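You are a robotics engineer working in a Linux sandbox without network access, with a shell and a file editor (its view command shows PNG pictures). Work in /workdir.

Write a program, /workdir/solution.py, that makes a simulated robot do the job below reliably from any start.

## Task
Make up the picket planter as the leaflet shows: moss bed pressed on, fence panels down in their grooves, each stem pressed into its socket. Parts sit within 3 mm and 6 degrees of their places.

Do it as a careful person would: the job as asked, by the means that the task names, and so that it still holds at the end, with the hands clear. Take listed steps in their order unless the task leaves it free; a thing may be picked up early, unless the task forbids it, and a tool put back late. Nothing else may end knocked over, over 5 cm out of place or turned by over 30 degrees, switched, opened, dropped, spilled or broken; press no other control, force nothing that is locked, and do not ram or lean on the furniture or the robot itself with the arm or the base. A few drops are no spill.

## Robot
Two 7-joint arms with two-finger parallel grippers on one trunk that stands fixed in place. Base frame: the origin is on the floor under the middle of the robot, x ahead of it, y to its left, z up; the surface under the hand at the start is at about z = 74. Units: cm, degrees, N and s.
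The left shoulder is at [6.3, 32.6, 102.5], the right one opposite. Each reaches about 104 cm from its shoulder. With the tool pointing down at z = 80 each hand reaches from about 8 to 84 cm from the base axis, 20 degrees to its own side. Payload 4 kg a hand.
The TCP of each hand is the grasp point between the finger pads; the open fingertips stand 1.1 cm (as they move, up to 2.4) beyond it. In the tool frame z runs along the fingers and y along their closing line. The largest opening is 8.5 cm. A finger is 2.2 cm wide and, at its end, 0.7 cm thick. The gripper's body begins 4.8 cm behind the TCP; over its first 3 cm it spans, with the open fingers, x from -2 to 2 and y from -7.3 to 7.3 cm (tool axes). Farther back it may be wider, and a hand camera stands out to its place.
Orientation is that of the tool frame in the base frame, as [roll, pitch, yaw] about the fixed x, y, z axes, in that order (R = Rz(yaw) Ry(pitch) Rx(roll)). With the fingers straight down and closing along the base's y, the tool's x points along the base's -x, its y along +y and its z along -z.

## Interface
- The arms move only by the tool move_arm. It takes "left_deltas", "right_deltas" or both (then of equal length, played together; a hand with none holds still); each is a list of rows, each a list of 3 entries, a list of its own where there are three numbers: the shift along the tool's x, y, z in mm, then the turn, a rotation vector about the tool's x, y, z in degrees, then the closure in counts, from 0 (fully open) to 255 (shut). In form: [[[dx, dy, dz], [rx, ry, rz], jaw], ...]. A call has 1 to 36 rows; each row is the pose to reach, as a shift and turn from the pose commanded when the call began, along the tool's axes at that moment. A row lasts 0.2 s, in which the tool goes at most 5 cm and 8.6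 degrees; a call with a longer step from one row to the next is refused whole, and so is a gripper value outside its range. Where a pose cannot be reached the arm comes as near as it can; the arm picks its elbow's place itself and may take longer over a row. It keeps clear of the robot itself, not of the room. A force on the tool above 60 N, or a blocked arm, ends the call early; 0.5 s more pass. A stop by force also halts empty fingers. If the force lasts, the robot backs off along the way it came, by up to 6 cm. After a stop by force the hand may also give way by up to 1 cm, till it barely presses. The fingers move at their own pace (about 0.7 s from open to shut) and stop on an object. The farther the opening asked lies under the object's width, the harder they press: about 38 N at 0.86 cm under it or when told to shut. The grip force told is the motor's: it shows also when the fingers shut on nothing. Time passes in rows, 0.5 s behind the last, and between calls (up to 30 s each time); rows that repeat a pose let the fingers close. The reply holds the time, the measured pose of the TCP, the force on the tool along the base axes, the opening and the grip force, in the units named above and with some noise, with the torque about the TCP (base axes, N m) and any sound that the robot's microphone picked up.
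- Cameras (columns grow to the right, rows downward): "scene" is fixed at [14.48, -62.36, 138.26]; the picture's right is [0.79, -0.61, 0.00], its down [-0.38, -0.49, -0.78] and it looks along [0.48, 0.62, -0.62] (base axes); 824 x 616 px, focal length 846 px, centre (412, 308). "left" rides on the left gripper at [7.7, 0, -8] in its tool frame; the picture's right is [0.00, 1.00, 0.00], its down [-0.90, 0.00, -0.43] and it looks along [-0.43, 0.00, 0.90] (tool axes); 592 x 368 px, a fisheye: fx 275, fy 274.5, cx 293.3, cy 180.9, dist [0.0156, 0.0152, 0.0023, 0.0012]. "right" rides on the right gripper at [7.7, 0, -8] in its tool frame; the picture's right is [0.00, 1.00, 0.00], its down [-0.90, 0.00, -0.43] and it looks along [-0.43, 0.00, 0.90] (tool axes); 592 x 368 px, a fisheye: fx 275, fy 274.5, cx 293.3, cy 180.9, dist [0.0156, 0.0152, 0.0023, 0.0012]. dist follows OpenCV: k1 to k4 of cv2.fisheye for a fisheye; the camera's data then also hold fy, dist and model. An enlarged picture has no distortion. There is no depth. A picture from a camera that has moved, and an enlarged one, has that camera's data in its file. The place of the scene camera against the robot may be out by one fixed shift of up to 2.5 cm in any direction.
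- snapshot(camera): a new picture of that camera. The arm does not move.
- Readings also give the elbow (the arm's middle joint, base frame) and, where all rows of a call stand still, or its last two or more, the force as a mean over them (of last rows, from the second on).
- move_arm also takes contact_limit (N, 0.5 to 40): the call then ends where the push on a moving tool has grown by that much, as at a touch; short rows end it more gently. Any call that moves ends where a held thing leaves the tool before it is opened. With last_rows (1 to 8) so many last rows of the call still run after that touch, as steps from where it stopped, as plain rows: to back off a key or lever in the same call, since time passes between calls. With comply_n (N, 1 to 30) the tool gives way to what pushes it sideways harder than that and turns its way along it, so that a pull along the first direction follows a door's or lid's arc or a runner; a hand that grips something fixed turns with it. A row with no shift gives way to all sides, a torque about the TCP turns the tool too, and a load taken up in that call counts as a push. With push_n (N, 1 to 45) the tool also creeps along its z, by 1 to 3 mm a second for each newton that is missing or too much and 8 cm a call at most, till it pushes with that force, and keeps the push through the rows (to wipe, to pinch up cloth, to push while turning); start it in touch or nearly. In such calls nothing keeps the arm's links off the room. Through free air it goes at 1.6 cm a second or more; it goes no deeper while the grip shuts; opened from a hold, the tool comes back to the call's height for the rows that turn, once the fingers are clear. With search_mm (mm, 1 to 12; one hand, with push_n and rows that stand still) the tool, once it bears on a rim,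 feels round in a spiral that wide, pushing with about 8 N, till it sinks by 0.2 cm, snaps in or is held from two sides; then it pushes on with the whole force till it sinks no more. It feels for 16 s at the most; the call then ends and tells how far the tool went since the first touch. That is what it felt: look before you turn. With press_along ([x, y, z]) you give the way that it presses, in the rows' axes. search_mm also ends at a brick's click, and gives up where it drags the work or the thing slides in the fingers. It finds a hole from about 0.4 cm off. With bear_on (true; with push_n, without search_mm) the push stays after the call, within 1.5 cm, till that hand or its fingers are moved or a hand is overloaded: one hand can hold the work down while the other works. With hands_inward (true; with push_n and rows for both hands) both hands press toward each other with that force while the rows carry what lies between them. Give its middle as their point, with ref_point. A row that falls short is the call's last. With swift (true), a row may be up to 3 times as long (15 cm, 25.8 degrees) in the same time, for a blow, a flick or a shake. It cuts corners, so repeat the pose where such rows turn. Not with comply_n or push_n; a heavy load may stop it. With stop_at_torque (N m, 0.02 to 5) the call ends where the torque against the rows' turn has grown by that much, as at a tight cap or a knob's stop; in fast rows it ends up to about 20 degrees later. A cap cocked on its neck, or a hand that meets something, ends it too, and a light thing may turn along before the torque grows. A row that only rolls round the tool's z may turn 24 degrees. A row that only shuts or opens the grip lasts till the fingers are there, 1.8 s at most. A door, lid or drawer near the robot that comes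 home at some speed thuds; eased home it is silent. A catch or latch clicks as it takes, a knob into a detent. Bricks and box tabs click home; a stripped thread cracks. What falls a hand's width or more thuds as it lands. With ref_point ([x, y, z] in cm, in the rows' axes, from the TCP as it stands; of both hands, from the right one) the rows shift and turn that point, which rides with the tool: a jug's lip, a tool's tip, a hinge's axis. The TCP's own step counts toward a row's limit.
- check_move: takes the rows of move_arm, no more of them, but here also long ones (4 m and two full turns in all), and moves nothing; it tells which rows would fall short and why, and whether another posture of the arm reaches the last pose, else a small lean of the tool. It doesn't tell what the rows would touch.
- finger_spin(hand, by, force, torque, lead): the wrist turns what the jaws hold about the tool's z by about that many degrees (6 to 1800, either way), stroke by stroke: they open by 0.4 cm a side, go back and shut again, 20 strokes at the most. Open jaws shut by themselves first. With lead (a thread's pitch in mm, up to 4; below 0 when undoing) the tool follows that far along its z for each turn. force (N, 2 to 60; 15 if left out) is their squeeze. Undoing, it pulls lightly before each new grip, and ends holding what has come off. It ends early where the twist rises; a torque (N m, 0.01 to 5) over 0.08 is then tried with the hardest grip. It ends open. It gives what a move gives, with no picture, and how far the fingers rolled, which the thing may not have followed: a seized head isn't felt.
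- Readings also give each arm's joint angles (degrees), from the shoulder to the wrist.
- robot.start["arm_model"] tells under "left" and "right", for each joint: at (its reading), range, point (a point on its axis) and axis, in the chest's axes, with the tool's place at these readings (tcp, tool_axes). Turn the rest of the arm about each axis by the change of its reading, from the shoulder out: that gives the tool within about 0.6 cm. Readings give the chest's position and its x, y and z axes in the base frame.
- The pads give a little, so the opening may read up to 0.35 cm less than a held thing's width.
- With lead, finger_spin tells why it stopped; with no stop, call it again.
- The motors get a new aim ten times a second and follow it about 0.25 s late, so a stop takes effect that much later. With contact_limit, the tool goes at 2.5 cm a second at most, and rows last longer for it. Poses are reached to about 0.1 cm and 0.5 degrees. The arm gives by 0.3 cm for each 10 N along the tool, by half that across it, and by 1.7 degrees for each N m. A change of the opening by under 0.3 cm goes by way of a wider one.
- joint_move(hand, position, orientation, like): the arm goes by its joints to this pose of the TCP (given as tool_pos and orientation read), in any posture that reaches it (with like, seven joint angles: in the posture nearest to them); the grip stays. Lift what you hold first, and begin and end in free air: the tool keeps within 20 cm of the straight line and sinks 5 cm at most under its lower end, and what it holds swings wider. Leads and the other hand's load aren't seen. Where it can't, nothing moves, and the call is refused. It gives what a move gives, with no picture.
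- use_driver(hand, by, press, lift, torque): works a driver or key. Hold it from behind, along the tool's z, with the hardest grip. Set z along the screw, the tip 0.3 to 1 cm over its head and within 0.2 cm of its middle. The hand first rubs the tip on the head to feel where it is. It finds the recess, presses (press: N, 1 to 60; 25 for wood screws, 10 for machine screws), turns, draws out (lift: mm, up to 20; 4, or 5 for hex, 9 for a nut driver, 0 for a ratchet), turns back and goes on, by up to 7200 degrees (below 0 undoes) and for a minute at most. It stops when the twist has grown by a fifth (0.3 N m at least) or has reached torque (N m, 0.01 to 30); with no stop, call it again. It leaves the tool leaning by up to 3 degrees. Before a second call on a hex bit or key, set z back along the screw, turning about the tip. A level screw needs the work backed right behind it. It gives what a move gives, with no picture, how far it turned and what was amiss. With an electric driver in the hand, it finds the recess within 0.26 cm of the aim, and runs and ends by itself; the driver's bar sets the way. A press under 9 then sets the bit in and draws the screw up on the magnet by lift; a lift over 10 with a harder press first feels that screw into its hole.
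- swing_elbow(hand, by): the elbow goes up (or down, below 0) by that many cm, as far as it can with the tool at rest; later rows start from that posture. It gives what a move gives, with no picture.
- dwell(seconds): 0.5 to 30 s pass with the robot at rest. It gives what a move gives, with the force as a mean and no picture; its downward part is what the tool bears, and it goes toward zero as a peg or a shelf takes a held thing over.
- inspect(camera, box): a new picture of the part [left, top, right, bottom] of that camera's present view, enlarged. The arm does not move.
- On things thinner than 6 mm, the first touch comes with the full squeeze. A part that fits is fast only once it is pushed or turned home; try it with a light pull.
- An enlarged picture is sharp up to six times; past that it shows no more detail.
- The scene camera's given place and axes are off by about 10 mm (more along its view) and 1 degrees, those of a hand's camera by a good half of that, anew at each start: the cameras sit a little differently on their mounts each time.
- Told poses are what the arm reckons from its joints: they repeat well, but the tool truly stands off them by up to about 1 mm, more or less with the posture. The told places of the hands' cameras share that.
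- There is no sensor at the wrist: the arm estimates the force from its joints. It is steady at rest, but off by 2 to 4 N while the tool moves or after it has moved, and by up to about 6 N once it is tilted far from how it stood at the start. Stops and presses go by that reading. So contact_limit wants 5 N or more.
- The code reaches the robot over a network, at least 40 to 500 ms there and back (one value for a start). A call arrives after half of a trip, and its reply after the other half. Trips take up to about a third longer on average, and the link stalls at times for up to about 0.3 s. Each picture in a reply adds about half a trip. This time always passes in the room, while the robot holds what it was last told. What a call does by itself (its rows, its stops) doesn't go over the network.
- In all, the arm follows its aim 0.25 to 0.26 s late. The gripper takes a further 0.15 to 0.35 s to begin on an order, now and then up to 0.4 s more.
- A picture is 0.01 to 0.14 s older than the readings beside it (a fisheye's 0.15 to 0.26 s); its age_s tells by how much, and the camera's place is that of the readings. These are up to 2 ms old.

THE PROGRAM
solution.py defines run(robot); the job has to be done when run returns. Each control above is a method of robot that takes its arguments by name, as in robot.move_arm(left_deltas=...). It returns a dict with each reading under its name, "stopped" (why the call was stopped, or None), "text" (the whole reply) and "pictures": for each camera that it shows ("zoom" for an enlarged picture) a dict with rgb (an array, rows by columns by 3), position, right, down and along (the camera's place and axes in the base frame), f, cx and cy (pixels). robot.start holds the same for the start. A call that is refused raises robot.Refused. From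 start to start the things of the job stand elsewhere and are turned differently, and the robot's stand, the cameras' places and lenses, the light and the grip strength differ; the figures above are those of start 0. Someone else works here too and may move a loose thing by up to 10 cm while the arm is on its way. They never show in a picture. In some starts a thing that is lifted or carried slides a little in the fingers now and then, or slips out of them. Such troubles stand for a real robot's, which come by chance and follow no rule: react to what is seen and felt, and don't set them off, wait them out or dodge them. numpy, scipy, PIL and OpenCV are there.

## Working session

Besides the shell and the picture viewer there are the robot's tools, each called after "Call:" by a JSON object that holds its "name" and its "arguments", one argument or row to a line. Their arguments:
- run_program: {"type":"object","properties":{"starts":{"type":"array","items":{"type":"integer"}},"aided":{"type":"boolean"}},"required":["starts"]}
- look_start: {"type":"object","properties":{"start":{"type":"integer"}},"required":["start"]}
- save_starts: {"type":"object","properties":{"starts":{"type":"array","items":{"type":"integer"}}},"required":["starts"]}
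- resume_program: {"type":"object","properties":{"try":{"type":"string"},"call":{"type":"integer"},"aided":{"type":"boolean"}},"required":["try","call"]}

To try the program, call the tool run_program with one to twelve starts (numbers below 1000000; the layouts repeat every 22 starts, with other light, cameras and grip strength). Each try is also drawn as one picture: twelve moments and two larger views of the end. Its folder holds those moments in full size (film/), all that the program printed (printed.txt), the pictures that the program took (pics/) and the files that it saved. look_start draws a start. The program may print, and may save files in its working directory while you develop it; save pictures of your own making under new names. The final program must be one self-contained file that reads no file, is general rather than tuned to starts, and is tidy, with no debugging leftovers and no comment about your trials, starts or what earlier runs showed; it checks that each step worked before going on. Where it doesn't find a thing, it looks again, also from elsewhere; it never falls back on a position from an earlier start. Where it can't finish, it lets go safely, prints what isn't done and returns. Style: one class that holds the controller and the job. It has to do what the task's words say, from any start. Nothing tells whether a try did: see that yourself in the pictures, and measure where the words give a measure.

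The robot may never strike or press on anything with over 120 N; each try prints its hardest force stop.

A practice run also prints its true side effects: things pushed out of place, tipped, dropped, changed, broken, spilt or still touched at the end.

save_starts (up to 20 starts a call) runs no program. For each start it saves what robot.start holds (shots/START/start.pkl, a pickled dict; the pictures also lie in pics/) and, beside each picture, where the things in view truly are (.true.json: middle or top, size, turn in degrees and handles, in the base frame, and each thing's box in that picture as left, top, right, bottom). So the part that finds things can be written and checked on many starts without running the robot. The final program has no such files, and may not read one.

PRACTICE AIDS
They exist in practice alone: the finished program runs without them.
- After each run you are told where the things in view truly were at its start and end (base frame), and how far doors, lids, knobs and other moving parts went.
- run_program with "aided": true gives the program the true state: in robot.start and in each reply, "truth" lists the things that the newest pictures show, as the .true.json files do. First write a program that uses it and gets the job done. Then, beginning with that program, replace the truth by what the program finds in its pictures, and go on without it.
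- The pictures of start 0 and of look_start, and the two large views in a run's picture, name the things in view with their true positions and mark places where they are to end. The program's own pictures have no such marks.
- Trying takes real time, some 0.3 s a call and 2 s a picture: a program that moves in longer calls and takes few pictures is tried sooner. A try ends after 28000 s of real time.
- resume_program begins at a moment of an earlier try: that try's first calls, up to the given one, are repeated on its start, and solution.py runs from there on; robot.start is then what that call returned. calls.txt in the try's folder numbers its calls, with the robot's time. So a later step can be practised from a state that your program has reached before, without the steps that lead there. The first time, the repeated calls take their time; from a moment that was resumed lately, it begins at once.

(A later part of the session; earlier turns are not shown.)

```bash
cd /workdir && cat src/pic.py src/parts.py
```

```text
# ---------------------------------------------------------------- pictures

def pixels(view, points):
    """Pixel places of points given in the camera's frame."""
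    x, y, z = np.moveaxis(points, -1, 0)
    if view.dist is None:
        scale = 1 / np.maximum(z, 1e-3)
    else:
        radius = np.hypot(x, y) + 1e-9
        angle = np.arctan2(radius, z).clip(0, 1.6)
        scale = angle * np.polyval(np.r_[view.dist[::-1], 1].astype(angle.dtype), angle ** 2) / radius
    return np.stack([view.f * x * scale + view.cx, view.fy * y * scale + view.cy], -1)


def sample(image, uv, border=cv2.BORDER_REPLICATE):
    uv = uv.astype(np.float32)
    return cv2.remap(image, uv[..., 0], uv[..., 1], cv2.INTER_LINEAR, borderMode=border)


def as_view(picture, **more):
    return SimpleNamespace(rgb=picture["rgb"].astype(np.float32), f=picture["f"], fy=picture.get("fy", picture["f"]),
                           cx=picture["cx"], cy=picture["cy"], dist=picture.get("dist"), colours={}, **more)


def match_edges(view, body, pose, reach, cue, covers):
    """Pair a body's visible edges with edges in the picture, up to reach (cm) away.

    pose is the body's in the camera's frame, and so are the blocks that may cover it. cue turns colours
    into a value that is high on the body; without it any change of colour counts.
    """
    pick = outline_seen(body, inv(pose)[:3, 3])
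    pick = pick[~screened(carry(pose, body.points[pick]), np.zeros(3), covers)]
    points = body.points[pick]
    uv = pixels(view, carry(pose, points))
    along = pixels(view, carry(pose, points + 0.01 * body.tangent[pick])) - uv
    outward = pixels(view, carry(pose, points + 0.01 * (body.n1 + body.n2)[pick])) - uv
    per_cm = view.f / norm(carry(pose, points), axis=1)
    keep = ((uv > 4) & (uv < np.array(view.rgb.shape[1::-1]) - 5)).all(1) & (norm(along, axis=1) > 0.003 * per_cm)
    if keep.sum() < 6:
        return None
    along = unit(along[keep])
    normal = along[:, ::-1] * [1, -1]
    normal *= np.where((normal * outward[keep]).sum(1) < 0, -1, 1)[:, None]
    uv, span = uv[keep], max(3.0, reach * np.median(per_cm[keep]))
    offsets = np.arange(-int(2 * span) - 4, int(2 * span) + 5) / 2
    grid = uv[:, None] + offsets[:, None] * normal[:, None]
    profile = np.mean([sample(view.rgb, grid + k * along[:, None]) for k in (-1.5, -0.5, 0.5, 1.5)], 0)
    if cue:
        slope = -ndimage.gaussian_filter1d(cue(profile), 2, axis=1, order=1)
    else:
        slope = norm(ndimage.gaussian_filter1d(profile, 2, axis=1, order=1), axis=2)
    peaks = (slope[:, 1:-1] >= slope[:, :-2]) & (slope[:, 1:-1] > slope[:, 2:]) & (abs(offsets[1:-1]) <= span)
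    score = np.where(peaks, slope[:, 1:-1] * np.exp(-(offsets[1:-1] / span) ** 2), 0)
    best, rows = score.argmax(1) + 1, np.arange(len(uv))
    low, top, high = (slope[rows, best + k] for k in (-1, 0, 1))
    found = offsets[best] + 0.25 * (low - high) / np.minimum(low - 2 * top + high, -1e-6)
    weight = np.where(score.max(1) > 0, np.clip(top / 3 - 0.25, 0, 1), 0)
    return SimpleNamespace(points=points[keep], normal=normal, weight=weight, span=span, per_cm=np.median(per_cm[keep]),
                           target=(normal * uv).sum(1) + np.where(weight > 0, found, 0))


def misfit(view, pairs, pose):
    return (pixels(view, carry(pose, pairs.points)) * pairs.normal).sum(1) - pairs.target


def fit(sights, start, spread, reaches):
    """Adjust parameters till the bodies' edges lie on those in the pictures.

    A sight is (view, body, place, cue, covers); place(parameters) is the body's pose in the camera's
    frame. spread is how far each parameter may be from start. Gives the parameters and, for each
    sight, the share of its edges that agree (nan where none can be seen).
    """
    start, spread = np.asarray(start, float), np.asarray(spread, float)
    now, shares = start.copy(), np.full(len(sights), np.nan)
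    for reach in reaches:
        used = [(k, view, place, match_edges(view, body, place(now), reach, cue, covers))
                for k, (view, body, place, cue, covers) in enumerate(sights)]
        used = [entry for entry in used if entry[3]]
        if not used:
            break

        def errors(values):
            return np.concatenate([misfit(view, pairs, place(values)) for _, view, place, pairs in used])

        error = errors(now)
        slopes = np.array([(errors(now + 1e-3 * row) - error) / 1e-3 for row in np.diag(spread)]).T
        trust = np.concatenate([pairs.weight for *_, pairs in used])
        width = np.concatenate([np.full(len(pairs.weight), pairs.span) for *_, pairs in used])
        step = np.zeros(len(now))
        for narrow in (1, 0.5, 0.5, 0.25, 0.25, 0.15, 0.15, 0.15):
            weight = trust / (1 + ((error + slopes @ step) / np.maximum(narrow * width, 0.7)) ** 2) ** 2
            normal = slopes.T @ (weight[:, None] * slopes) + 4 * np.eye(len(now))
            step = np.linalg.solve(normal, -slopes.T @ (weight * error) - 4 * (now - start) / spread)
        now = now + step * spread
        shares[:] = np.nan
        for k, view, place, pairs in used:
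            near = abs(misfit(view, pairs, place(now))) < max(1.2, 0.05 * pairs.per_cm)
            shares[k] = np.mean(near & (pairs.weight > 0.3))
    return now, shares


# ---------------------------------------------------------------- the kit

BASE, BED, LONG, SHORT = "planter base", "moss bed", "long panel", "short panel"
YELLOW, RED, TUFT = "yellow tulip", "red tulip", "grass tuft"
PANELS, TULIPS = (LONG, SHORT), (YELLOW, RED)
TABLE, BOARD = 74.0, 1.2
PLATE, POST_X, POST_Y, POST_TOP = 1.6, 3.6, 15.2, 6.6
BED_HEIGHT, PANEL_HEIGHT, PIN, COLLAR = 3.4, 6.0, 1.4, 0.63
SOCKETS = 4.7 * (np.arange(6) - 2.5)
LEAFLET_LEAN = 27
HALF_TURNS = np.array([turn(), turn(z=180)])
ANY_TURN = np.array([turn(z=angle) for angle in range(0, 360, 15)])
FLAT_PLAY, ROUND_PLAY = (0.5, 0.05, 0.5, 0.1, 6, 0.5), (0.5, 0.1, 0.5, 2, 6, 2)


def greyness(rgb):
    return 300 * rgb[..., 2] / (rgb[..., 0] + rgb[..., 2] + 10)


def greenness(rgb):
    return 150 * (rgb[..., 1] - np.maximum(rgb[..., 0], rgb[..., 2])) / (rgb.mean(-1) + 20)


def filling(solids, step):
    """Points that fill convex solids."""
    points = []
    for solid in solids:
        low, size = solid.min(0), np.ptp(solid, axis=0)
        grid = np.array(list(product(*[(np.arange(n) + 0.5) / n for n in np.ceil(size / step)]))) * size + low
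        faces = ConvexHull(solid).equations
        points.append(grid[(grid @ faces[:, :3].T + faces[:, 3] < 0).all(1)])
    return np.vstack(points)


def base_model():
    solids = [slab(4.6, 16.2, PLATE, 0.2, 0.1)]
    blocks = [half @ block(x, y, (0, PLATE)) for half in HALF_TURNS for x, y in (((2.5, 4.6), about(16.2)), (about(2.5), (13.8, 16.2)))]
    for x, y in product(about(POST_X), (-POST_Y, 0, POST_Y)):
        span = (y - (0.85 if y >= 0 else 0.42), y + (0.85 if y <= 0 else 0.42))
        blocks.append(block((x - 0.42, x + 0.42), (y - 0.42, y + 0.42), (PLATE, 7.55)))
        solids.append(corners(block((x - 0.42, x + 0.42), span, (PLATE, POST_TOP))))
        solids.append(lathe([(0.26, 6.9), (0.36, 7.25), (0.32, 7.55)], (x, y), 10))
        if y:
            solids.append(corners(block((x - np.sign(x) * 0.85, x), (y - 0.42, y + 0.42), (PLATE, POST_TOP))))
    solids += [lathe([(0.5, PLATE), (0.5, 2.6), (0.3, 3.0)], (0, y), 12) for y in about(9.4)]
    return SimpleNamespace(body=shape(solids, 0.4), rough=shape(solids[:1], 0.4), cue=greyness, blocks=np.array(blocks),
                           paint={"pale": filling([corners(block(about(4.6), about(16.2), (1.2, PLATE)))], 0.4)},
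                           rests=[turn()], turns=HALF_TURNS)


def bed_model():
    solid = slab(2.5, 13.8, BED_HEIGHT, 0.5, 0.05)
    body = shape([solid], 0.3, [(ring(0.65, BED_HEIGHT, (0, y)), Z) for y in SOCKETS])
    grips = [pinch((x, 0, 1 + 1.1 * abs(sin(tilt))), tilt, 5, 6.4, abs(tilt) / 3 + 3 * abs(x) - 10, turn(z=90))
             for x in (-6, -3.6, 3.6, 6) for tilt in (-25, 0, 25)]
    return SimpleNamespace(body=body, rough=shape([solid], 0.3), cue=greenness, paint={"green": filling([solid], 0.4)},
                           blocks=block(about(2.5), about(13.8), (0, BED_HEIGHT))[None], rests=[turn()], turns=HALF_TURNS,
                           grips=grips, play=FLAT_PLAY, entry=1.8, snaps=True)


def panel_model(length, pickets):
    half, pitch = length / 2, 1.2 + (length - 1 - 1.2 * pickets) / (pickets + 1)
    middles = pitch * (np.arange(pickets) - (pickets - 1) / 2)
    outlines = [[(x - 0.6, 0), (x + 0.6, 0), (x - 0.6, 5.2), (x + 0.6, 5.2), (x, PANEL_HEIGHT)] for x in middles]
    stile = [(0.5, 0), (0.1, 0), (0, 0.15), (0, 5), (0.5, 5)]
    outlines += [[(side * (half - inward), z) for inward, z in stile] for side in (-1, 1)]
    solids = [np.array([(x, y, z) for x, z in outline for y in about(0.15)]) for outline in outlines]
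    solids += [corners(block(about(half - 0.4), about(0.1), (z, z + 0.8))) for z in (0.8, 3.4)]
    body = shape(solids, 0.25)
    grips = [pinch((x, 0, z + 1.1 * abs(sin(tilt))), tilt, 0.32, 1.8, abs(tilt) / 2 + 12 * abs(x) ** 0.5 + 25 * (z - 3.7))
             for x in np.linspace(2.2 - half, half - 2.2, 5) for z in (3.7, 4.5) for tilt in (-30, -15, 0, 15, 30)]
    grips += [pinch((end * (half - 1.9), 0, z), end * tilt, 0.32, 1.4, 20, firm=False)
              for end in (-1, 1) for z, tilt in ((4.2, 30), (4.2, 50), (4.2, 70), (3, 90), (1.8, 110), (1.8, 130), (1.8, 180))]
    spans = [(shift(x, 0, PANEL_HEIGHT / 2), PANEL_HEIGHT) for x in middles if abs(x) < half - 1.5]
    spans += [(shift(z=z) @ turn(y=90), length) for z in (1.5, 2.5) if length < 7]
    grips += [pinch((0, 0, depth), tilt, width, width + 1.2, 40 + abs(tilt), middle @ turn(x=face), False, 0.9)
              for middle, width in spans for face in (-90, 90) for depth, tilt in ((0.1, 0), (0, -20), (0, 20))]
    shoves = [pinch((0, 0, (1.1 * cos(lean) - 0.55) / abs(sin(lean))), 0, 0, SHUT, 0,
                    shift(half + 2.4, 0, z) @ turn(x=lean) @ turn(z=way))
              for lean in (-90, -70, -50, -30, 30, 50, 70, 90) for z in (1.2, 2.2, 3.2) for way in (-90, 90)]
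    return SimpleNamespace(body=body, rough=body, cue=greyness, paint={"pale": filling(solids, 0.3)},
                           blocks=block(about(half), about(0.15), (0, PANEL_HEIGHT))[None], rests=[turn()], turns=HALF_TURNS,
                           grips=grips, shoves=shoves, play=FLAT_PLAY, entry=5.3, snaps=False)


def stem_model(length, colour=None):
    """A tulip of the given colour, or a grass tuft."""
    pin = lathe([(0.22, 0), (0.335, 0.13), (0.335, PIN)])
    if colour:
        head = lathe([(0.5, -3.3), (1.04, -2.9), (1.29, -2.3), (1.3, -1.6), (1.18, -0.8), (0.83, -0.15)]) + length * Z
        green = [pin, lathe([(COLLAR, PIN), (COLLAR, 2.7), (0.45, 3.0)]), lathe([(0.27, 3), (0.27, length - 3.3)])]
        body, paint = shape([*green, head], 0.12), {"green": filling(green[1:], 0.25), colour: filling([head], 0.25)}
        upper = [block(about(1.1), about(1.1), (3.3, 8)), block(about(1.3), about(1.3), (length - 3.3, length))]
        rests = [shift(z=0.2), shift(-length / 2, 0, 0.55) @ turn(y=86) @ turn(z=180)]
        grips = [pinch((-1.1 * sin(tilt), 0, length - 1.9 - 1.1 * cos(tilt)), tilt, 2.52, 4.2, abs(tilt) / 3)
                 for tilt in (-30, -15, 0, 15, 30, 45, 60, 90)]
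    else:
        green = [pin, lathe([(COLLAR, PIN), (COLLAR, 3.0), (0.44, 3.33)]), lathe([(0.45, 3.33), (0.68, 5.2)]),
                 lathe([(0.68, 5.2), (1.3, 8.2)])]
        body, paint = shape(green, 0.1), {"green": filling(green, 0.2)}
        upper = [block(about(1), about(1), (3.3, 6)), block(about(1.5), about(1.5), (6, length))]
        rests = [shift(-5, 0, 0.48) @ turn(y=82) @ turn(z=180)]
        grips = [pinch((np.sign(tilt) * (1.1 * cos(tilt) - depth), 0, 1.52 + 1.1 * abs(sin(tilt))), tilt, 1.27, 3.0,
                       abs(abs(tilt) - 43) / 4 + 30 * (0.8 - depth))
                 for tilt in (-90, -55, 35, 45, 55, 70, 90, 115) for depth in (0.75, 0.45)]
        grips += [pinch((1.1 * abs(cos(tilt)) - depth, 0, z), tilt, width, width + 1.2,
                        abs(tilt - 90) / 6 + cost - 12 * depth, firm=False)
                  for z, width, cost in ((-0.3, 0.67, 45), (2.3, 1.27, 25), (4.4, 2.0, 33), (7.8, 2.6, 35))
                  for depth in (0.3, 0.45 * width) for tilt in (50, 70, 90, 110, 130)]
    blocks = np.array([block(about(0.33), about(0.33), (0, PIN)), block(about(COLLAR), about(COLLAR), (PIN, 3.3)), *upper])
    return SimpleNamespace(body=body, rough=body, cue=None if colour else greenness, paint=paint, blocks=blocks,
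                           rests=rests, turns=ANY_TURN, grips=grips, play=ROUND_PLAY, entry=1.7, snaps=True)


KIT = {BASE: base_model(), BED: bed_model(), LONG: panel_model(14.3, 8), SHORT: panel_model(6.3, 3),
       YELLOW: stem_model(13.8, "yellow"), RED: stem_model(12.6, "red"), TUFT: stem_model(9.9)}
SEATS = {BED: [shift(z=PLATE)],
         LONG: [shift(x, y, PLATE) @ turn(z=90) for x in (POST_X, -POST_X) for y in about(POST_Y / 2)],
         SHORT: [shift(0, y, PLATE) for y in about(POST_Y)],
         **{kind: [shift(0, y, PLATE + BED_HEIGHT - PIN) for y in about(SOCKETS[socket])]
            for kind, socket in ((YELLOW, 3), (TUFT, 4), (RED, 5))}}
BOARD_TOP = block(about(16), about(44), (-BOARD, 0))
FOOTPRINT = block(about(4.8), about(16.4), (0, PLATE))
PAGE = block(about(0.1), about(21), (2, 29.7))


def new_thing(kind, pose):
    """A thing on the table. seat is set once it sits in the planter, in_hand and grip while it is held,
    and lost when it is no longer known to be at its pose."""
    return SimpleNamespace(kind=kind, model=KIT[kind], pose=pose, seat=None, in_hand=None, grip=None, lost=False)


def middle_of(thing):
    points = corners(thing.model.blocks)
    return carry(thing.pose, (points.min(0) + points.max(0)) / 2)


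def is_level(thing):
    return thing.pose[2, 2] > 0.99999


def misplacement(pose, goal, model):
    """How far the foot of a part is from where it belongs."""
    foot = corners(model.blocks[0])[::2] * (1, 1, 0) * (model.turns is not ANY_TURN)
    return norm(carry(pose, foot) - carry(goal, foot), axis=1).max()


def best_of(ways, count=1):
    return sorted((way for way in ways if way.merit > -np.inf), key=lambda way: -way.merit)[:count]


def ranking(merits, count=6):
    """Numbers of the best of those that are possible."""
    order = np.argsort(-merits)[:count]
    return order[merits[order] > -np.inf]


def second_grips(model, first):
    """The best firm grips that a hand can take on a part while the other one has the first grip."""
    ways = []
    for grip, take in product(model.grips, model.turns):
        if grip.firm:
            blocks = np.array([take @ grip.tool @ shift(z=-back) @ gripper(grip.opening) for back in (0, 3)])
            room = gaps(blocks, first.tool @ gripper(first.opening), 2.0).min()
            ways.append(SimpleNamespace(merit=20 * room - grip.cost if room > 0.3 else -np.inf, grip=grip, take=take))
    return best_of(ways, 8)
```

```bash
cd /workdir && cat src/find.py
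```

```text
# ---------------------------------------------------------------- searching

def tint_of(rgb):
    """The colour cast of a picture, from its palest parts."""
    pixels = rgb[rgb.max(-1) < 250]
    palest = pixels[pixels.min(1) >= np.percentile(pixels.min(1), 85)]
    return np.median(palest / palest.mean(1, keepdims=True), 0)


def colour_map(view, colour):
    """How much each pixel has of one of the kit's colours, from 0 to 1."""
    if colour not in view.colours:
        r, g, b = np.moveaxis(view.rgb / view.tint, -1, 0)
        top = np.maximum(r, g) + 8
        value, low, high = {"green": ((g - np.maximum(r, b)) / top, 0.03, 0.15),
                            "red": ((r - 2 * g + b) / top, 0.22, 0.42),
                            "yellow": (np.minimum(2 * g - r - b, 4 * (r - g) + 0.7 * top) / top, 0.2, 0.36),
                            "wood": (np.minimum(r - b, 4 * (r - g)) / top, 0.12, 0.3),
                            "dark": (1 - top / np.median(top), 0.4, 0.7),
                            "pale": ((np.minimum(g, b) + 4) / top, 0.62, 0.82)}[colour]
        view.colours[colour] = ((value - low) / (high - low)).clip(0, 1).astype(np.float32)
    return view.colours[colour]


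def silhouette(view, blocks):
    """Mask of the pixels in which the blocks show."""
    mask = np.zeros(view.rgb.shape[:2], np.float32)
    for solid in blocks:
        points = corners(inv(view.camera) @ solid)
        points = np.linspace(points[:, None], points, 7).reshape(-1, 3)
        points = points[unit(points)[:, 2] > 0.2]
        if len(points) > 2:
            cv2.fillConvexPoly(mask, cv2.convexHull(pixels(view, points).round().astype(np.int32)), 1)
    return mask


def uncovered(view, blocks=()):
    """Mask of the pixels that show neither the hand, nor one of the blocks, nor the lens's dark corners."""
    rows, columns = np.indices(view.rgb.shape[:2])
    lit = (np.hypot(rows - view.cy, columns - view.cx) < 1.08 * view.f) | (view.dist is None)
    return cv2.erode(lit * (1 - silhouette(view, [*view.fingers, *blocks])), np.ones((3, 3)))


def backing(views, masks, model):
    """A function that tells, for poses of a part, how much of it shows in its colours, less how much in others.

    A flat part counts for more where it faces the camera.
    """
    faces = unit(1 / np.ptp(corners(model.blocks), axis=0)) * (model.turns is HALF_TURNS)
    paint = [(points[np.linspace(0, len(points) - 1, 120 // len(model.paint)).astype(int)].astype(np.float32),
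              [(colour_map(view, colour) - 0.3) * mask for view, mask in zip(views, masks)])
             for colour, points in model.paint.items()]

    def merits(poses):
        total = 0
        for number, view in enumerate(views):
            seen = (inv(view.camera) @ poses).astype(np.float32)
            facing = abs(unit(seen[:, None, :3, 3]) @ seen[:, :3, :3])[:, 0] @ faces
            for points, votes in paint:
                uv = pixels(view, points @ np.swapaxes(seen[:, :3, :3], 1, 2) + seen[:, None, :3, 3])
                total = total + (1 + 0.6 * (facing - norm(faces))) * sample(votes[number], uv, cv2.BORDER_CONSTANT).mean(1)
        return total / len(views) / len(paint)

    return merits


def evolve(merits, poses, spread, chance):
    """Improve the best of many poses by chance steps that get ever smaller: the winner and its merit."""
    values = merits(poses)
    for scale, count in zip(np.geomspace(1, 0.08, 20), np.geomspace(min(len(poses), 200), 15, 20).astype(int)):
        steps = scale * np.array(spread) * chance.standard_normal((count, 12, 6)) * (np.arange(12) > 0)[:, None]
        broods = poses[np.argsort(-values)[:count], None] @ nudges(steps.reshape(-1, 6)).reshape(count, 12, 4, 4)
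        values = merits(broods.reshape(-1, 4, 4)).reshape(count, 12)
        poses, values = broods[range(count), values.argmax(1)], values.max(1)
    return poses[values.argmax()], values.max()


def plan_layers(views, centre, half_size, cell, hidden=()):
    """Ground plans: layer(colour, height) tells how the views agree on that colour at that height."""
    counts = (np.array(half_size) / cell).astype(int)
    grid = np.stack(np.meshgrid(*[np.arange(-n, n + 1) for n in counts], [0], indexing="ij"), -1)[:, :, 0] * cell
    grid = grid + (centre[0], centre[1], 0)
    masks = [uncovered(view, hidden) for view in views]
    floors = [carry(inv(view.camera), grid).astype(np.float32) for view in views]

    @cache
    def layer(colour, height):
        votes = voters = 0
        for view, mask, floor in zip(views, masks, floors):
            uv = pixels(view, floor + np.float32(height * view.camera[2, :3]))
            seen = sample(mask, uv, cv2.BORDER_CONSTANT)
            votes, voters = votes + seen * sample(colour_map(view, colour), uv), voters + seen
        return votes / (voters + 0.08 * len(views))

    return SimpleNamespace(layer=layer, grid=grid, cell=cell)


def scan(plans, paint, poses, allowed=1):
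    """Slide a thing's coloured points, in each of the poses, over the ground plans: the best score and the pose there."""
    @cache
    def narrow(colour, level, widest):
        window = np.ones((int(widest / plans.cell) | 1,) * 2)
        return cv2.morphologyEx(plans.layer(colour, 0.8 * level), cv2.MORPH_TOPHAT, window)

    best = 0.0, None
    for pose in poses:
        score = 0
        for colour, points in paint.items():
            points = carry(pose, points)
            widest = round(min(cv2.minAreaRect(points[:, :2].astype(np.float32))[1]) + 3)
            levels = np.round(points[:, 2] / 0.8)
            cells = np.round(points[:, :2] / plans.cell).astype(int)
            rim = int(np.ceil(0.5 / plans.cell))
            half = abs(cells).max(0) + 3 * rim
            for level in np.unique(levels):
                inside = np.zeros(2 * half + 1, np.float32)
                inside[tuple((cells[levels == level] + half).T)] = 1
                inside = cv2.morphologyEx(inside, cv2.MORPH_CLOSE, np.ones((rim | 1, rim | 1)))
                near, far = (cv2.dilate(inside, np.ones((2 * size + 1,) * 2)) for size in (rim // 2, 3 * rim))
                kernel = (inside / inside.sum() - (far - near) / (far - near).sum()) * np.mean(levels == level)
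                score = score + cv2.filter2D(narrow(colour, level, widest), -1, kernel) / len(paint)
        spot = np.unravel_index((score * allowed).argmax(), score.shape)
        if score[spot] > best[0]:
            best = score[spot], shift(*plans.grid[spot]) @ pose
    return best


def find_leaflet(views, base):
    """The pose of the leaflet's page: the leaning plane on which the views agree about its drawings."""
    def ink(view, blur):
        grey = np.log(view.rgb.mean(-1) + 20)
        detail = cv2.GaussianBlur(grey, (0, 0), 2 * blur) - cv2.GaussianBlur(grey, (0, 0), 5 * blur)
        coloured = cv2.morphologyEx(1 - colour_map(view, "pale"), cv2.MORPH_OPEN, np.ones((11, 11)))
        return np.tanh(8 * detail) * cv2.erode(uncovered(view) * (coloured < 0.5), np.ones((15, 15)))

    def on_page(foot, images):
        page = carry(foot @ turn(y=LEAFLET_LEAN), np.dstack([0 * up, across, up]))
        return np.array([sample(image, pixels(view, carry(inv(view.camera), page)), cv2.BORDER_CONSTANT)
                         for view, image in zip(views, images)])

    def agreement(foot):
        seen = on_page(foot, inks)
        return np.sum(seen.sum(0) ** 2) - np.sum(seen ** 2)

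    best = base @ shift(30, 0, -BOARD)
    for blur, slides, swings in ((1.2, range(-10, 11), range(-24, 25, 3)), (0.7, np.linspace(-1, 1, 7), range(-3, 4))):
        inks = [ink(view, blur) for view in views]
        across, up = np.meshgrid(np.arange(-40, 40, 0.6 * blur), np.arange(0.5, 24, 0.6 * blur))
        best = max((best @ shift(x) @ turn(z=angle) for x, angle in product(slides, swings)), key=agreement)
    dark = on_page(best, [np.maximum(-image, 0) for image in inks]).sum(0)[abs(up[:, 0] - 5.2) < 1.7].sum(0)
    plan_view = across[0, np.convolve(np.sqrt(dark), np.ones(29), "same").argmax()]
    return best @ turn(y=LEAFLET_LEAN) @ shift(y=plan_view + 13.2)
```

```bash
cd /workdir && sed -n 1,430p src/job.py
```

```text
# ---------------------------------------------------------------- the job

BACK = 7.0
LIFT = 3.5
HOVER = 6.9
CLEAR = 1.5
TRIES = 6
MOST_STEPS = 30
SURVEY = [(-2, 12, 15), (-4, 12, 40), (-4, 36, 40), (-2, 36, 15), (-2, 24, 22)]
SIGHT_LINES = np.array([(cos(up) * cos(way), cos(up) * sin(way), sin(up))
                        for up in (30, 43, 56, 69) for way in range(0, 360, 15)])
FRAMINGS = np.array([turn(z=roll) @ turn(y=aside) @ turn(x=-14) @ inv(CAMERA)
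                     for roll in range(0, 360, 45) for aside in (-28, 0, 28)])


class PlanterJob:
    """Controls both arms and does the job. A step that does not work out raises RuntimeError and is tried anew."""

    def __init__(self, robot):
        self.robot, self.readings = robot, robot.start
        chest = frame(robot.start["chest position"], np.array(robot.start["chest axes"]).T)
        self.shoulder = {hand: carry(chest, (6, 33 * side, 0)) for hand, side in SIDE.items()}
        self.fisheye = {hand: as_view(robot.start["pictures"][hand]) for hand in SIDE}
        self.mount = dict.fromkeys(SIDE, CAMERA)
        self.tint = dict.fromkeys(SIDE)
        self.opening = dict.fromkeys(SIDE, WIDE)
        self.held = dict.fromkeys(SIDE)
        self.heard, self.checked = "", False
        self.setbacks, self.chance = 0, np.random.default_rng(0)
        self.base = self.board = self.leaflet = None
        self.ground = [block((15, 130), about(100), (0, TABLE + 29))]
        self.fixtures = []
        self.things = []

    # ------------------------------------------------------------ what is where

    def tool(self, hand):
        axes = Rotation.from_euler("xyz", self.readings[hand + "_orientation"], degrees=True).as_matrix()
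        return frame(self.readings[hand + "_tool_pos"], axes)

    def width(self, hand):
        return self.readings[hand + "_gripper_width"]

    def load(self, hand):
        """Blocks of the hand and of what it holds, in the tool's frame."""
        thing = self.held[hand]
        return np.array([*gripper(self.width(hand)), *(thing.in_hand @ thing.model.blocks if thing else ())])

    def arm(self, hand, parked=False, empty=False):
        """Blocks of a whole arm, as it stands or as it would when parked."""
        tool, elbow = self.tool(hand), np.array(self.readings[hand + "_elbow"])
        if parked:
            tool = self.parking(hand)
            elbow = postures(hand, self.shoulder[hand], tool[None])[2][0]
        load = gripper(self.width(hand)) if empty else self.load(hand)
        return np.array([*tool @ load, limb(elbow, wrist_of(tool)), limb(self.shoulder[hand], elbow)])

    def standing(self, but=None):
        """Blocks of the things that are not in a hand."""
        return [solid for thing in self.things if thing is not but and thing.in_hand is None and not thing.lost
                for solid in thing.pose @ thing.model.blocks]

    def obstacles(self, hand, but=None, other_parked=False):
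        return np.array([*self.ground, *self.fixtures, *self.standing(but), *grown(self.arm(OTHER[hand], other_parked), 1.5)])

    def placed(self, kind=None):
        return [thing for thing in self.things if thing.seat is not None and kind in (None, thing.kind)]

    def loose(self, kind=None):
        return [thing for thing in self.things[1:] if thing.seat is None and not thing.lost and kind in (None, thing.kind)]

    def open_seats(self, kind):
        return [seat for seat in SEATS[kind] if all(apart(seat, thing.seat)[0] > 1 for thing in self.placed(kind))]

    def missing(self, kind):
        return len(self.open_seats(kind)) - len(self.loose(kind))

    def seat_under(self, thing):
        """The open seat in which the thing already is, or None."""
        seat = min((seat @ way for seat in self.open_seats(thing.kind) for way in thing.model.turns),
                   key=lambda seat: np.dot(apart(self.base.pose @ seat, thing.pose), (1, 0.1)))
        return seat if misplacement(thing.pose, self.base.pose @ seat, thing.model) < 0.6 else None

    def put_base(self, pose):
        self.base.pose = pose
        for thing in self.placed():
            thing.pose = pose @ thing.seat

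    @staticmethod
    def lose(thing, how):
        thing.lost, thing.seat = True, None
        raise RuntimeError(f"the {thing.kind} {how}")

    def whim(self, count=None):
        """Chance amounts to add to merits, so that a step that failed is tried in another way."""
        return 4 * min(self.setbacks, 3) * self.chance.standard_normal(count)

    # ------------------------------------------------------------ moving

    def take_readings(self, reply):
        self.readings = reply
        self.heard += " ".join(line for line in reply["text"].splitlines() if line.startswith("heard"))
        for hand, thing in self.held.items():
            if thing:
                thing.pose = self.tool(hand) @ thing.in_hand
                if self.width(hand) < min(0.45 * thing.width, 0.3):
                    self.held[hand], thing.in_hand = None, None
                    self.lose(thing, "slipped out of the fingers")

    def command(self, hand, steps, **options):
        jaw = 255 if self.opening[hand] == SHUT else int(np.clip((8.55 - self.opening[hand]) / 0.0335, 0, 255))
        rows = [[(10 * step[:3, 3]).tolist(), turn_of(step).tolist(), jaw] for step in steps]
        self.take_readings(self.robot.move_arm(**{hand + "_deltas": rows}, **options))

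    def move(self, hand, *stops, step=4.0, **options):
        """Go in straight lines through the poses and come to rest. False where the arm was stopped or fell short."""
        while len(stops):
            path = between([self.tool(hand), *stops], step)
            path, stops = path[:21], path[21:]
            self.command(hand, inv(self.tool(hand)) @ [*path, *[path[-1]] * 3], **options)
            distance, angle = apart(path[-1], self.tool(hand))
            if self.readings["stopped"] or distance > 1.5 or angle > 5:
                return False
        return True

    def set_fingers(self, hand, opening):
        self.opening[hand] = opening
        self.command(hand, [np.eye(4)] * 4)

    def swing(self, hand, goal):
        """Go by the joints into the elbow-up posture that the ways are planned for."""
        like = postures(hand, self.shoulder[hand], goal[None])[0][0]
        orientation = Rotation.from_matrix(goal[:3, :3]).as_euler("xyz", degrees=True)
        self.take_readings(self.robot.joint_move(hand=hand, position=goal[:3, 3].tolist(),
                                                 orientation=orientation.tolist(), like=like.tolist()))
        self.command(hand, [np.eye(4)] * 2)

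    def room_for(self, hand, poses, load, obstacles):
        """For each tool pose: the joint angles, their margin to the limits and the gap round the load and forearm."""
        angles, margin, elbows = postures(hand, self.shoulder[hand], poses)
        forearms = np.array(list(map(limb, elbows, wrist_of(poses))))
        return angles, margin, gaps(np.concatenate([poses[:, None] @ load, forearms[:, None]], 1), obstacles)

    def way_to(self, hand, goal):
        """The stops of the shortest free way to a tool pose, or None. Only straight up from its ends it may be narrow."""
        load, obstacles, ends = self.load(hand), self.obstacles(hand), [self.tool(hand), goal]
        stops = [shift(z=rise) @ end for rise in (0, 2, 5, 12, 22) for end in ends] + [end @ shift(z=-8) for end in ends]
        lifts = len(stops)
        stops += [shift(*12 * unit((self.shoulder[hand] - end[:3, 3])[:2]), rise) @ end for rise in (4, 14) for end in ends]
        stops += [towards(end[:3, 3] + rise * Z, -Z, end[:3, 0] - 0.1 * end[:3, 2]) for rise in (10, 20) for end in ends]
        stops += [shift(48, SIDE[hand] * y, 108) @ turn(z=yaw) @ DOWN for y in (0, 35) for yaw in (-120, -60, 0, 60, 120)]
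        _, margins, room = self.room_for(hand, np.array(stops), load, obstacles)

        @cache
        def passable(a, b):
            angles, margin, gap = self.room_for(hand, np.array([stops[a], *between([stops[a], stops[b]], 2)]), load, obstacles)
            straight = a < 2 and b < lifts and b % 2 == a
            return (gap.min() > (min(CLEAR, 0.6 * room[a], room[a]) - 0.05 if straight else CLEAR)
                    and margin.min() > min(4, margins[0] - 2) and abs(np.diff(angles, axis=0)).max() < 200)

        cost = np.array([[6 + np.dot(apart(a, b), (1, 0.2)) for a in stops] for b in stops])
        cost[:, 2:][:, (room[2:] < CLEAR) | (margins[2:] < 4)] = np.inf
        while True:
            previous, chain = dijkstra(cost, indices=0, return_predecessors=True)[1], [1]
            if previous[1] < 0:
                return None
            while chain[0]:
                chain.insert(0, previous[chain[0]])
            barred = next((edge for edge in zip(chain, chain[1:]) if not passable(*sorted(edge))), None)
            if not barred:
                return [stops[k] for k in chain[1:]]
            cost[barred] = np.inf

    def route(self, hand, *goals, ask_room=True):
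        """Go to the first of the tool poses to which there is a free way and give its number.

        The other arm makes room if need be.
        """
        for number, goal in enumerate(goals):
            stops = self.way_to(hand, goal)
            if stops:
                if not self.move(hand, *stops):
                    raise RuntimeError(f"the {hand} hand did not get through")
                return number
        if not ask_room or self.held[OTHER[hand]]:
            raise RuntimeError(f"the {hand} hand has no free way")
        self.route(OTHER[hand], self.parking(OTHER[hand]), ask_room=False)
        return self.route(hand, *goals, ask_room=False)

    def parking(self, hand):
        return shift(50, (self.base.pose[1, 3] if self.base else 0) + 42 * SIDE[hand], 110) @ DOWN

    def park(self, hand):
        if apart(self.tool(hand), self.parking(hand))[0] > 2:
            self.route(hand, self.parking(hand))

    # ------------------------------------------------------------ looking

    def look(self, hand, points=None):
        """A picture from the hand's camera, enlarged round the points if there are any."""
        tool = self.tool(hand)
        if points is None:
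            picture = self.robot.snapshot(camera=hand)["pictures"][hand]
            self.tint[hand] = tint_of(picture["rgb"].astype(float))
        else:
            size = np.array(self.fisheye[hand].rgb.shape[1::-1])
            uv = pixels(self.fisheye[hand], carry(inv(tool @ self.mount[hand]), points)).clip(0, size)
            middle, half = (uv.min(0) + uv.max(0)) / 2, np.maximum(np.ptp(uv, axis=0) / 2 + 12, 45)
            window = np.r_[(middle - half).clip(0, size - 40), (middle + half).clip(40, size)]
            picture = self.robot.inspect(camera=hand, box=[int(v) for v in window])["pictures"]["zoom"]
        lens = inv(tool @ CAMERA) @ towards(picture["position"], picture["along"], picture["right"])
        return as_view(picture, hand=hand, lens=lens, camera=tool @ self.mount[hand] @ lens, tint=self.tint[hand],
                       fingers=tool @ gripper(self.width(hand))[:7])

    def aim_camera(self, hand, points, sides, but=None, keep_out=()):
        """Bring the camera to where it sees the points freely, from near one of the given sides."""
        middle, distance = points.mean(0), max(22, 1.2 * norm(np.ptp(points, axis=0)))
        screens = np.array([*self.fixtures, *self.standing(but), *self.arm(OTHER[hand], empty=True)])
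        poses, merit = [], []
        for line, farther in product(SIGHT_LINES, (0, 7)):
            eye = middle + (distance + farther) * line
            hidden, backdrop = (screened(points, end, screens).mean() for end in (eye, 2 * middle - eye))
            worth = 40 * (np.array(sides) @ line).max() - 50 * hidden - 10 * backdrop - farther / 2
            poses += list(towards(eye, -line, Z) @ FRAMINGS)
            merit += [worth + self.whim()] * len(FRAMINGS)
        poses = np.array(poses)
        margin, wrists = postures(hand, self.shoulder[hand], poses)[1], wrist_of(poses)
        merit = (merit + np.minimum(margin, 25) / 2 - norm(wrists - wrist_of(self.parking(hand)), axis=1) / 5
                 - norm(turn_of(inv(self.tool(hand)) @ poses), axis=1) / 25)
        order = np.array([k for k in np.argsort(-merit) if margin[k] > 10][:500], int)
        order = order[self.room_for(hand, poses[order], self.load(hand), np.array([*self.obstacles(hand), *keep_out]))[2] > 2]
        unlike = np.sort(np.unique(np.round(wrists[order] / 12), axis=0, return_index=True)[1])
        self.route(hand, *poses[order[unlike[:10]]])

    def covers(self, view, thing):
        """The blocks that may hide the thing in a view, in the camera's frame."""
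        hands = [solid for hand in SIDE for solid in self.tool(hand) @ gripper(self.width(hand)) if hand != view.hand]
        others = [solid for other in self.things if other is not thing and not other.lost
                  for solid in other.pose @ other.model.blocks]
        return inv(view.camera) @ np.array([*view.fingers, *hands, *others])

    def calibrate(self, hand):
        """Find how the camera sits on the hand from where it sees the finger pads."""
        sights = []
        for opening in (SHUT, WIDE):
            self.set_fingers(hand, opening)
            self.set_fingers(hand, opening)
            view = self.look(hand, carry(self.tool(hand), PADS[opening].points))
            sights.append((view, PADS[opening], lambda p, lens=view.lens: inv(CAMERA @ nudge(p) @ lens), None, np.zeros((0, 4, 4))))
        for start in sorted(product(np.linspace(-1, 1, 6), np.linspace(-0.8, 0.8, 5), (-1, 0, 1)), key=norm):
            found, _ = fit(sights, [*start, 0, 0, 0], [0.3, 0.3, 0.5, 0.1, 0.1, 0.1], (0.4, 0.3, 0.2))
            found, shares = fit(sights, found, [0.3] * 6, (0.2, 0.1, 0.06))
            if shares.mean() > 0.92:
                self.mount[hand] = CAMERA @ nudge(found)
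                return True
        return False

    def fit_thing(self, thing, views, guesses, spread):
        """Fit the thing's pose to the views, from each of the guesses: the best pose and how well it agrees."""
        model, middle = thing.model, middle_of(thing)
        covers = [self.covers(view, thing) for view in views]
        results = []
        for pose, rough in product(guesses, ((0.4, 0.25), (1.2, 0.7, 0.4, 0.25))):
            for body, cue, reaches in ((model.rough, model.cue, rough), (model.body, None, (0.25, 0.15, 0.08))):
                sights = [(view, body, lambda p, view=view: inv(view.camera) @ nudge_about(middle, p) @ pose, cue, cover)
                          for view, cover in zip(views, covers)]
                found, shares = fit(sights, np.zeros(6), spread, reaches)
                pose = nudge_about(middle, found) @ pose
            results.append((pose, np.nan_to_num(shares)))
        return max(results, key=lambda result: result[1].mean() - 0.05 * apart(result[0], thing.pose)[0])

    def locate(self, thing):
        """Look at a thing from several sides and renew its pose. False where it is not made out."""
        middle, points = middle_of(thing), corners(thing.pose @ thing.model.blocks)
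        hand = min(SIDE, key=lambda hand: norm(self.shoulder[hand] - middle))
        across = np.r_[np.linalg.eigh(np.cov(points[:, :2].T))[1][:, 0], 0]
        along = np.cross(Z, across)
        sides, normal = [across, -across], Z
        if thing.kind in PANELS:
            normal = thing.pose[:3, 1] * np.sign(thing.pose[2, 1])
            sides = [unit(across * np.sign(across @ normal) + 1.5 * way * along) for way in (-1, 0, 1)]
        self.park(OTHER[hand])
        views = []
        for side in sorted(sides, key=lambda side: side @ (middle - self.tool(hand)[:3, 3])):
            self.aim_camera(hand, points, [cos(55) * side + sin(55) * Z], thing)
            views.append(self.look(hand, corners(grown(thing.pose @ thing.model.blocks, 1.5))))
        guesses = [shift(*slide * along) @ thing.pose for slide in (0, -1.4, 1.4)]
        if thing.pose[2, 2] < 0.7:
            guesses = [nudge_about(middle, (0, 0, 0, *angle * normal)) @ pose
                       for pose in guesses for angle in (0, -14, 14, 166, 180, 194)]
        if thing.lost:
            guesses += [nudge_about(middle, self.chance.normal(0, (0.7, 0.7, 1, 7, 7, 4))) @ pose for pose in (guesses * 6)[:18]]
        tilt = 0.002 if thing is self.base else 4
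        pose, shares = self.fit_thing(thing, views, guesses, [1, 1, 0.5, tilt, tilt, 6])
        seen = np.sort(shares)[-2] > 0.33
        if seen:
            thing.pose = pose
        return seen

    def find_base(self):
        stances = [shift(z=TABLE + BOARD) @ turn(z=yaw) for yaw in range(-90, 90, 5)]
        for x, y in ((42, 20), (32, 26), (52, 23)):
            views = []
            for hand, side in SIDE.items():
                self.swing(hand, shift(x, side * y, 112) @ turn(y=-28) @ DOWN)
                views.append(self.look(hand))
            score, pose = scan(plan_layers(views, (52, 0), (40, 45), 0.6), KIT[BASE].paint, stances)
            if score > 0.3:
                self.base = new_thing(BASE, pose)
                return
        raise RuntimeError("the planter base was not found")

    def survey(self, offset=(0, 0)):
        """Wide pictures from all over the work."""
        views, over = [], shift(*self.base.pose[:2, 3] + offset, TABLE + 36)
        for hand, side in SIDE.items():
            self.set_fingers(hand, WIDE)
            for x, y, tilt in SURVEY:
                self.swing(hand, shift(x, side * y) @ over @ turn(y=-tilt) @ DOWN)
                views.append(self.look(hand))
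            self.swing(hand, self.parking(hand))
        return views

    def find_room(self, views):
        """Find the base, the board and the leaflet; the arms stay over the table."""
        centre, level = self.base.pose[:2, 3], shift(z=TABLE + BOARD)
        plans = plan_layers(views, centre, (40, 70), 0.5)
        self.base.pose = scan(plans, KIT[BASE].paint, [level @ turn(z=yaw) for yaw in range(-90, 90, 2)])[1]
        self.things = [self.base]
        wood = {"wood": filling([corners(block(about(16), about(44), (-0.1, 0)))], 0.4)}
        self.board = scan(plans, wood, [shift(*-self.base.pose[:2, 3]) @ self.base.pose])[1]
        self.ground = [block((0, 150), about(150), (0, TABLE)), self.board @ BOARD_TOP]
        self.leaflet = find_leaflet(views, self.base.pose)
        self.fixtures = [self.leaflet @ block((-0.5, 5), about(21.7), (0, 31))]
        self.fixtures += [shift(*self.board[:2, 3]) @ block(about(80), (70 * side, 90 * side), (0, 200)) for side in (-1, 1)]

    def find_parts(self, views):
        """Find the parts that are not known yet, the surest of each kind first; what is found hides nothing else."""
        for kind in (BED, RED, YELLOW, TUFT, LONG, SHORT):
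            model = KIT[kind]
            for _ in range(self.missing(kind)):
                hidden = [self.leaflet @ PAGE, self.base.pose @ FOOTPRINT, *grown(np.array(self.standing()), 0.2)]
                plans = plan_layers(views, self.board[:2, 3] + (3, 0), (30, 62), 0.4, hidden)
                on_board = (abs(carry(inv(self.board), plans.grid)[..., :2]) < (13, 42.5)).all(-1)
                for rest in model.rests:
                    upright = rest[2, 2] > 0.7
                    yaws = range(0, 360, 10) if not upright else [0] if model.turns is ANY_TURN else range(0, 180, 5)
                    levels = [TABLE + BOARD] if upright else [TABLE + BOARD, TABLE]
                    poses = [shift(z=z) @ turn(z=yaw) @ rest for z in levels for yaw in yaws]
                    score, pose = scan(plans, model.paint, poses, on_board if "pale" in model.paint else 1)
                    if score > (0.15 if kind in PANELS else 0.27):
                        self.things.append(new_thing(kind, pose))
                        break

    def backing_for(self, thing, views):
        """How the views back poses of the thing. Other things of its colours don't count, nor does the pale table."""
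        alike = [solid for other in self.things if other is not thing and not other.lost
                 and other.model.paint.keys() & thing.model.paint.keys() for solid in other.pose @ other.model.blocks]
        masks = [uncovered(view, [self.leaflet @ PAGE, *alike]) for view in views]
        if "pale" in thing.model.paint:
            masks = [mask * silhouette(view, grown(self.board @ BOARD_TOP[None], -0.5)) for view, mask in zip(views, masks)]
        return backing(views, masks, thing.model)

    def search(self, thing, views):
        """The pose, in any attitude and round its last place, in which the views show most of a lost part."""
        backed, middle, count = self.backing_for(thing, views), middle_of(thing), 20000
        points = np.array([(*corner, 1) for corner in corners(thing.model.blocks)]).T

        def heights(poses):
            return (poses[:, 2] @ points).min(1) - TABLE

        floor = BOARD - 0.3 if thing.kind in PANELS else 0
        seeds = shift(*middle) @ nudges(self.chance.normal(0, (6, 6, 0, 40, 40, 40), (count, 6))) @ shift(*-middle) @ thing.pose
        seeds[:, 2, 3] += floor + self.chance.exponential(2, count) - heights(seeds)
        seeds = np.concatenate([seeds, self.base.pose @ np.array(self.open_seats(thing.kind))])
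        pose, merit = evolve(lambda poses: backed(poses) - 0.2 * (floor - heights(poses)).clip(0), seeds,
                             (0.8, 0.8, 0.8, 8, 8, 8), self.chance)
        if pose[2, 2] < 0 and thing.model.turns is HALF_TURNS:
            pose = pose @ nudge_about(carry(inv(thing.pose), middle), (0, 0, 0, 0, 180, 0))
        return [pose] if merit > 0.05 else []

    def follow_base(self, views):
        """Find the base anew, with the bed if that is on, in case it was moved."""
        parts = [(self.backing_for(thing, views), inv(self.base.pose) @ thing.pose) for thing in (self.base, *self.placed(BED))]
        spread = np.array([1, 1, 0, 0, 0, 2])
        seeds = self.base.pose @ nudges(np.linspace(0, 6, 3000)[:, None] * self.chance.normal(0, spread, (3000, 6)))
        pose, _ = evolve(lambda poses: sum(merits(poses @ seat) for merits, seat in parts), seeds, spread / 2, self.chance)
        if apart(pose, self.base.pose)[0] > 1.5:
            self.put_base(pose)
        self.fix_base()

    def fix_base(self):
        if not self.locate(self.base):
            raise RuntimeError("the planter base could not be made out")
        self.put_base(self.base.pose)

    def find_again(self, views):
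        """Search for the parts that are lost or not seen where they were. One lost over a seat may have fallen into it."""
        for thing in self.loose():
            thing.lost = self.backing_for(thing, views)(thing.pose[None])[0] < 0
        for thing in self.things:
            if thing.lost and self.missing(thing.kind):
                last, seats = thing.pose, self.base.pose @ np.array(self.open_seats(thing.kind))
                for thing.pose in [*self.search(thing, views), *(seat for seat in seats if norm((seat - last)[:2, 3]) < 4), last]:
                    thing.lost = not self.locate(thing)
                    if not thing.lost:
                        break
        self.find_parts(views)

    def find_holders(self, views):
        """The rack lies under the panels; a holder spans two tulips and its dark empty hole."""
        plans = plan_layers(views, self.board[:2, 3], (20, 48), 0.2)
        dark = cv2.dilate(plans.layer("dark", TABLE + BOARD + 1.6), np.ones((5, 5)))
        tulips = [thing.pose[:3, 3] for thing in self.things if thing.kind in TULIPS]
        for a, b in product(tulips, repeat=2):
            holes = [dark.flat[norm(plans.grid[..., :2] - end[:2], axis=-1).argmin()] for end in (2 * a - b, 2 * b - a)]
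            if 1 < norm(a - b) < 8 and holes[0] >= holes[1]:
                self.fixtures.append(towards(a, Z, a - b) @ block(about(8.6), about(1.3), (-0.2, 1.4)))
        self.fixtures += [thing.pose @ block(about(1.9), about(1.15), (0, 1.6))
                          for thing in self.things if thing.kind in PANELS]

    # ------------------------------------------------------------ planning

    def rate(self, hand, thing, grip, poses, rise=LIFT, slack=0.0):
        """How well the hand can take or leave the thing in each of the poses with that grip; -inf where it can't.

        With slack it may graze what stands about by that much.
        """
        tools, obstacles, blocks = poses @ grip.tool, self.obstacles(hand, thing, other_parked=True), gripper(grip.opening)
        obstacles[len(self.ground):] = grown(obstacles[len(self.ground):], -slack)
```

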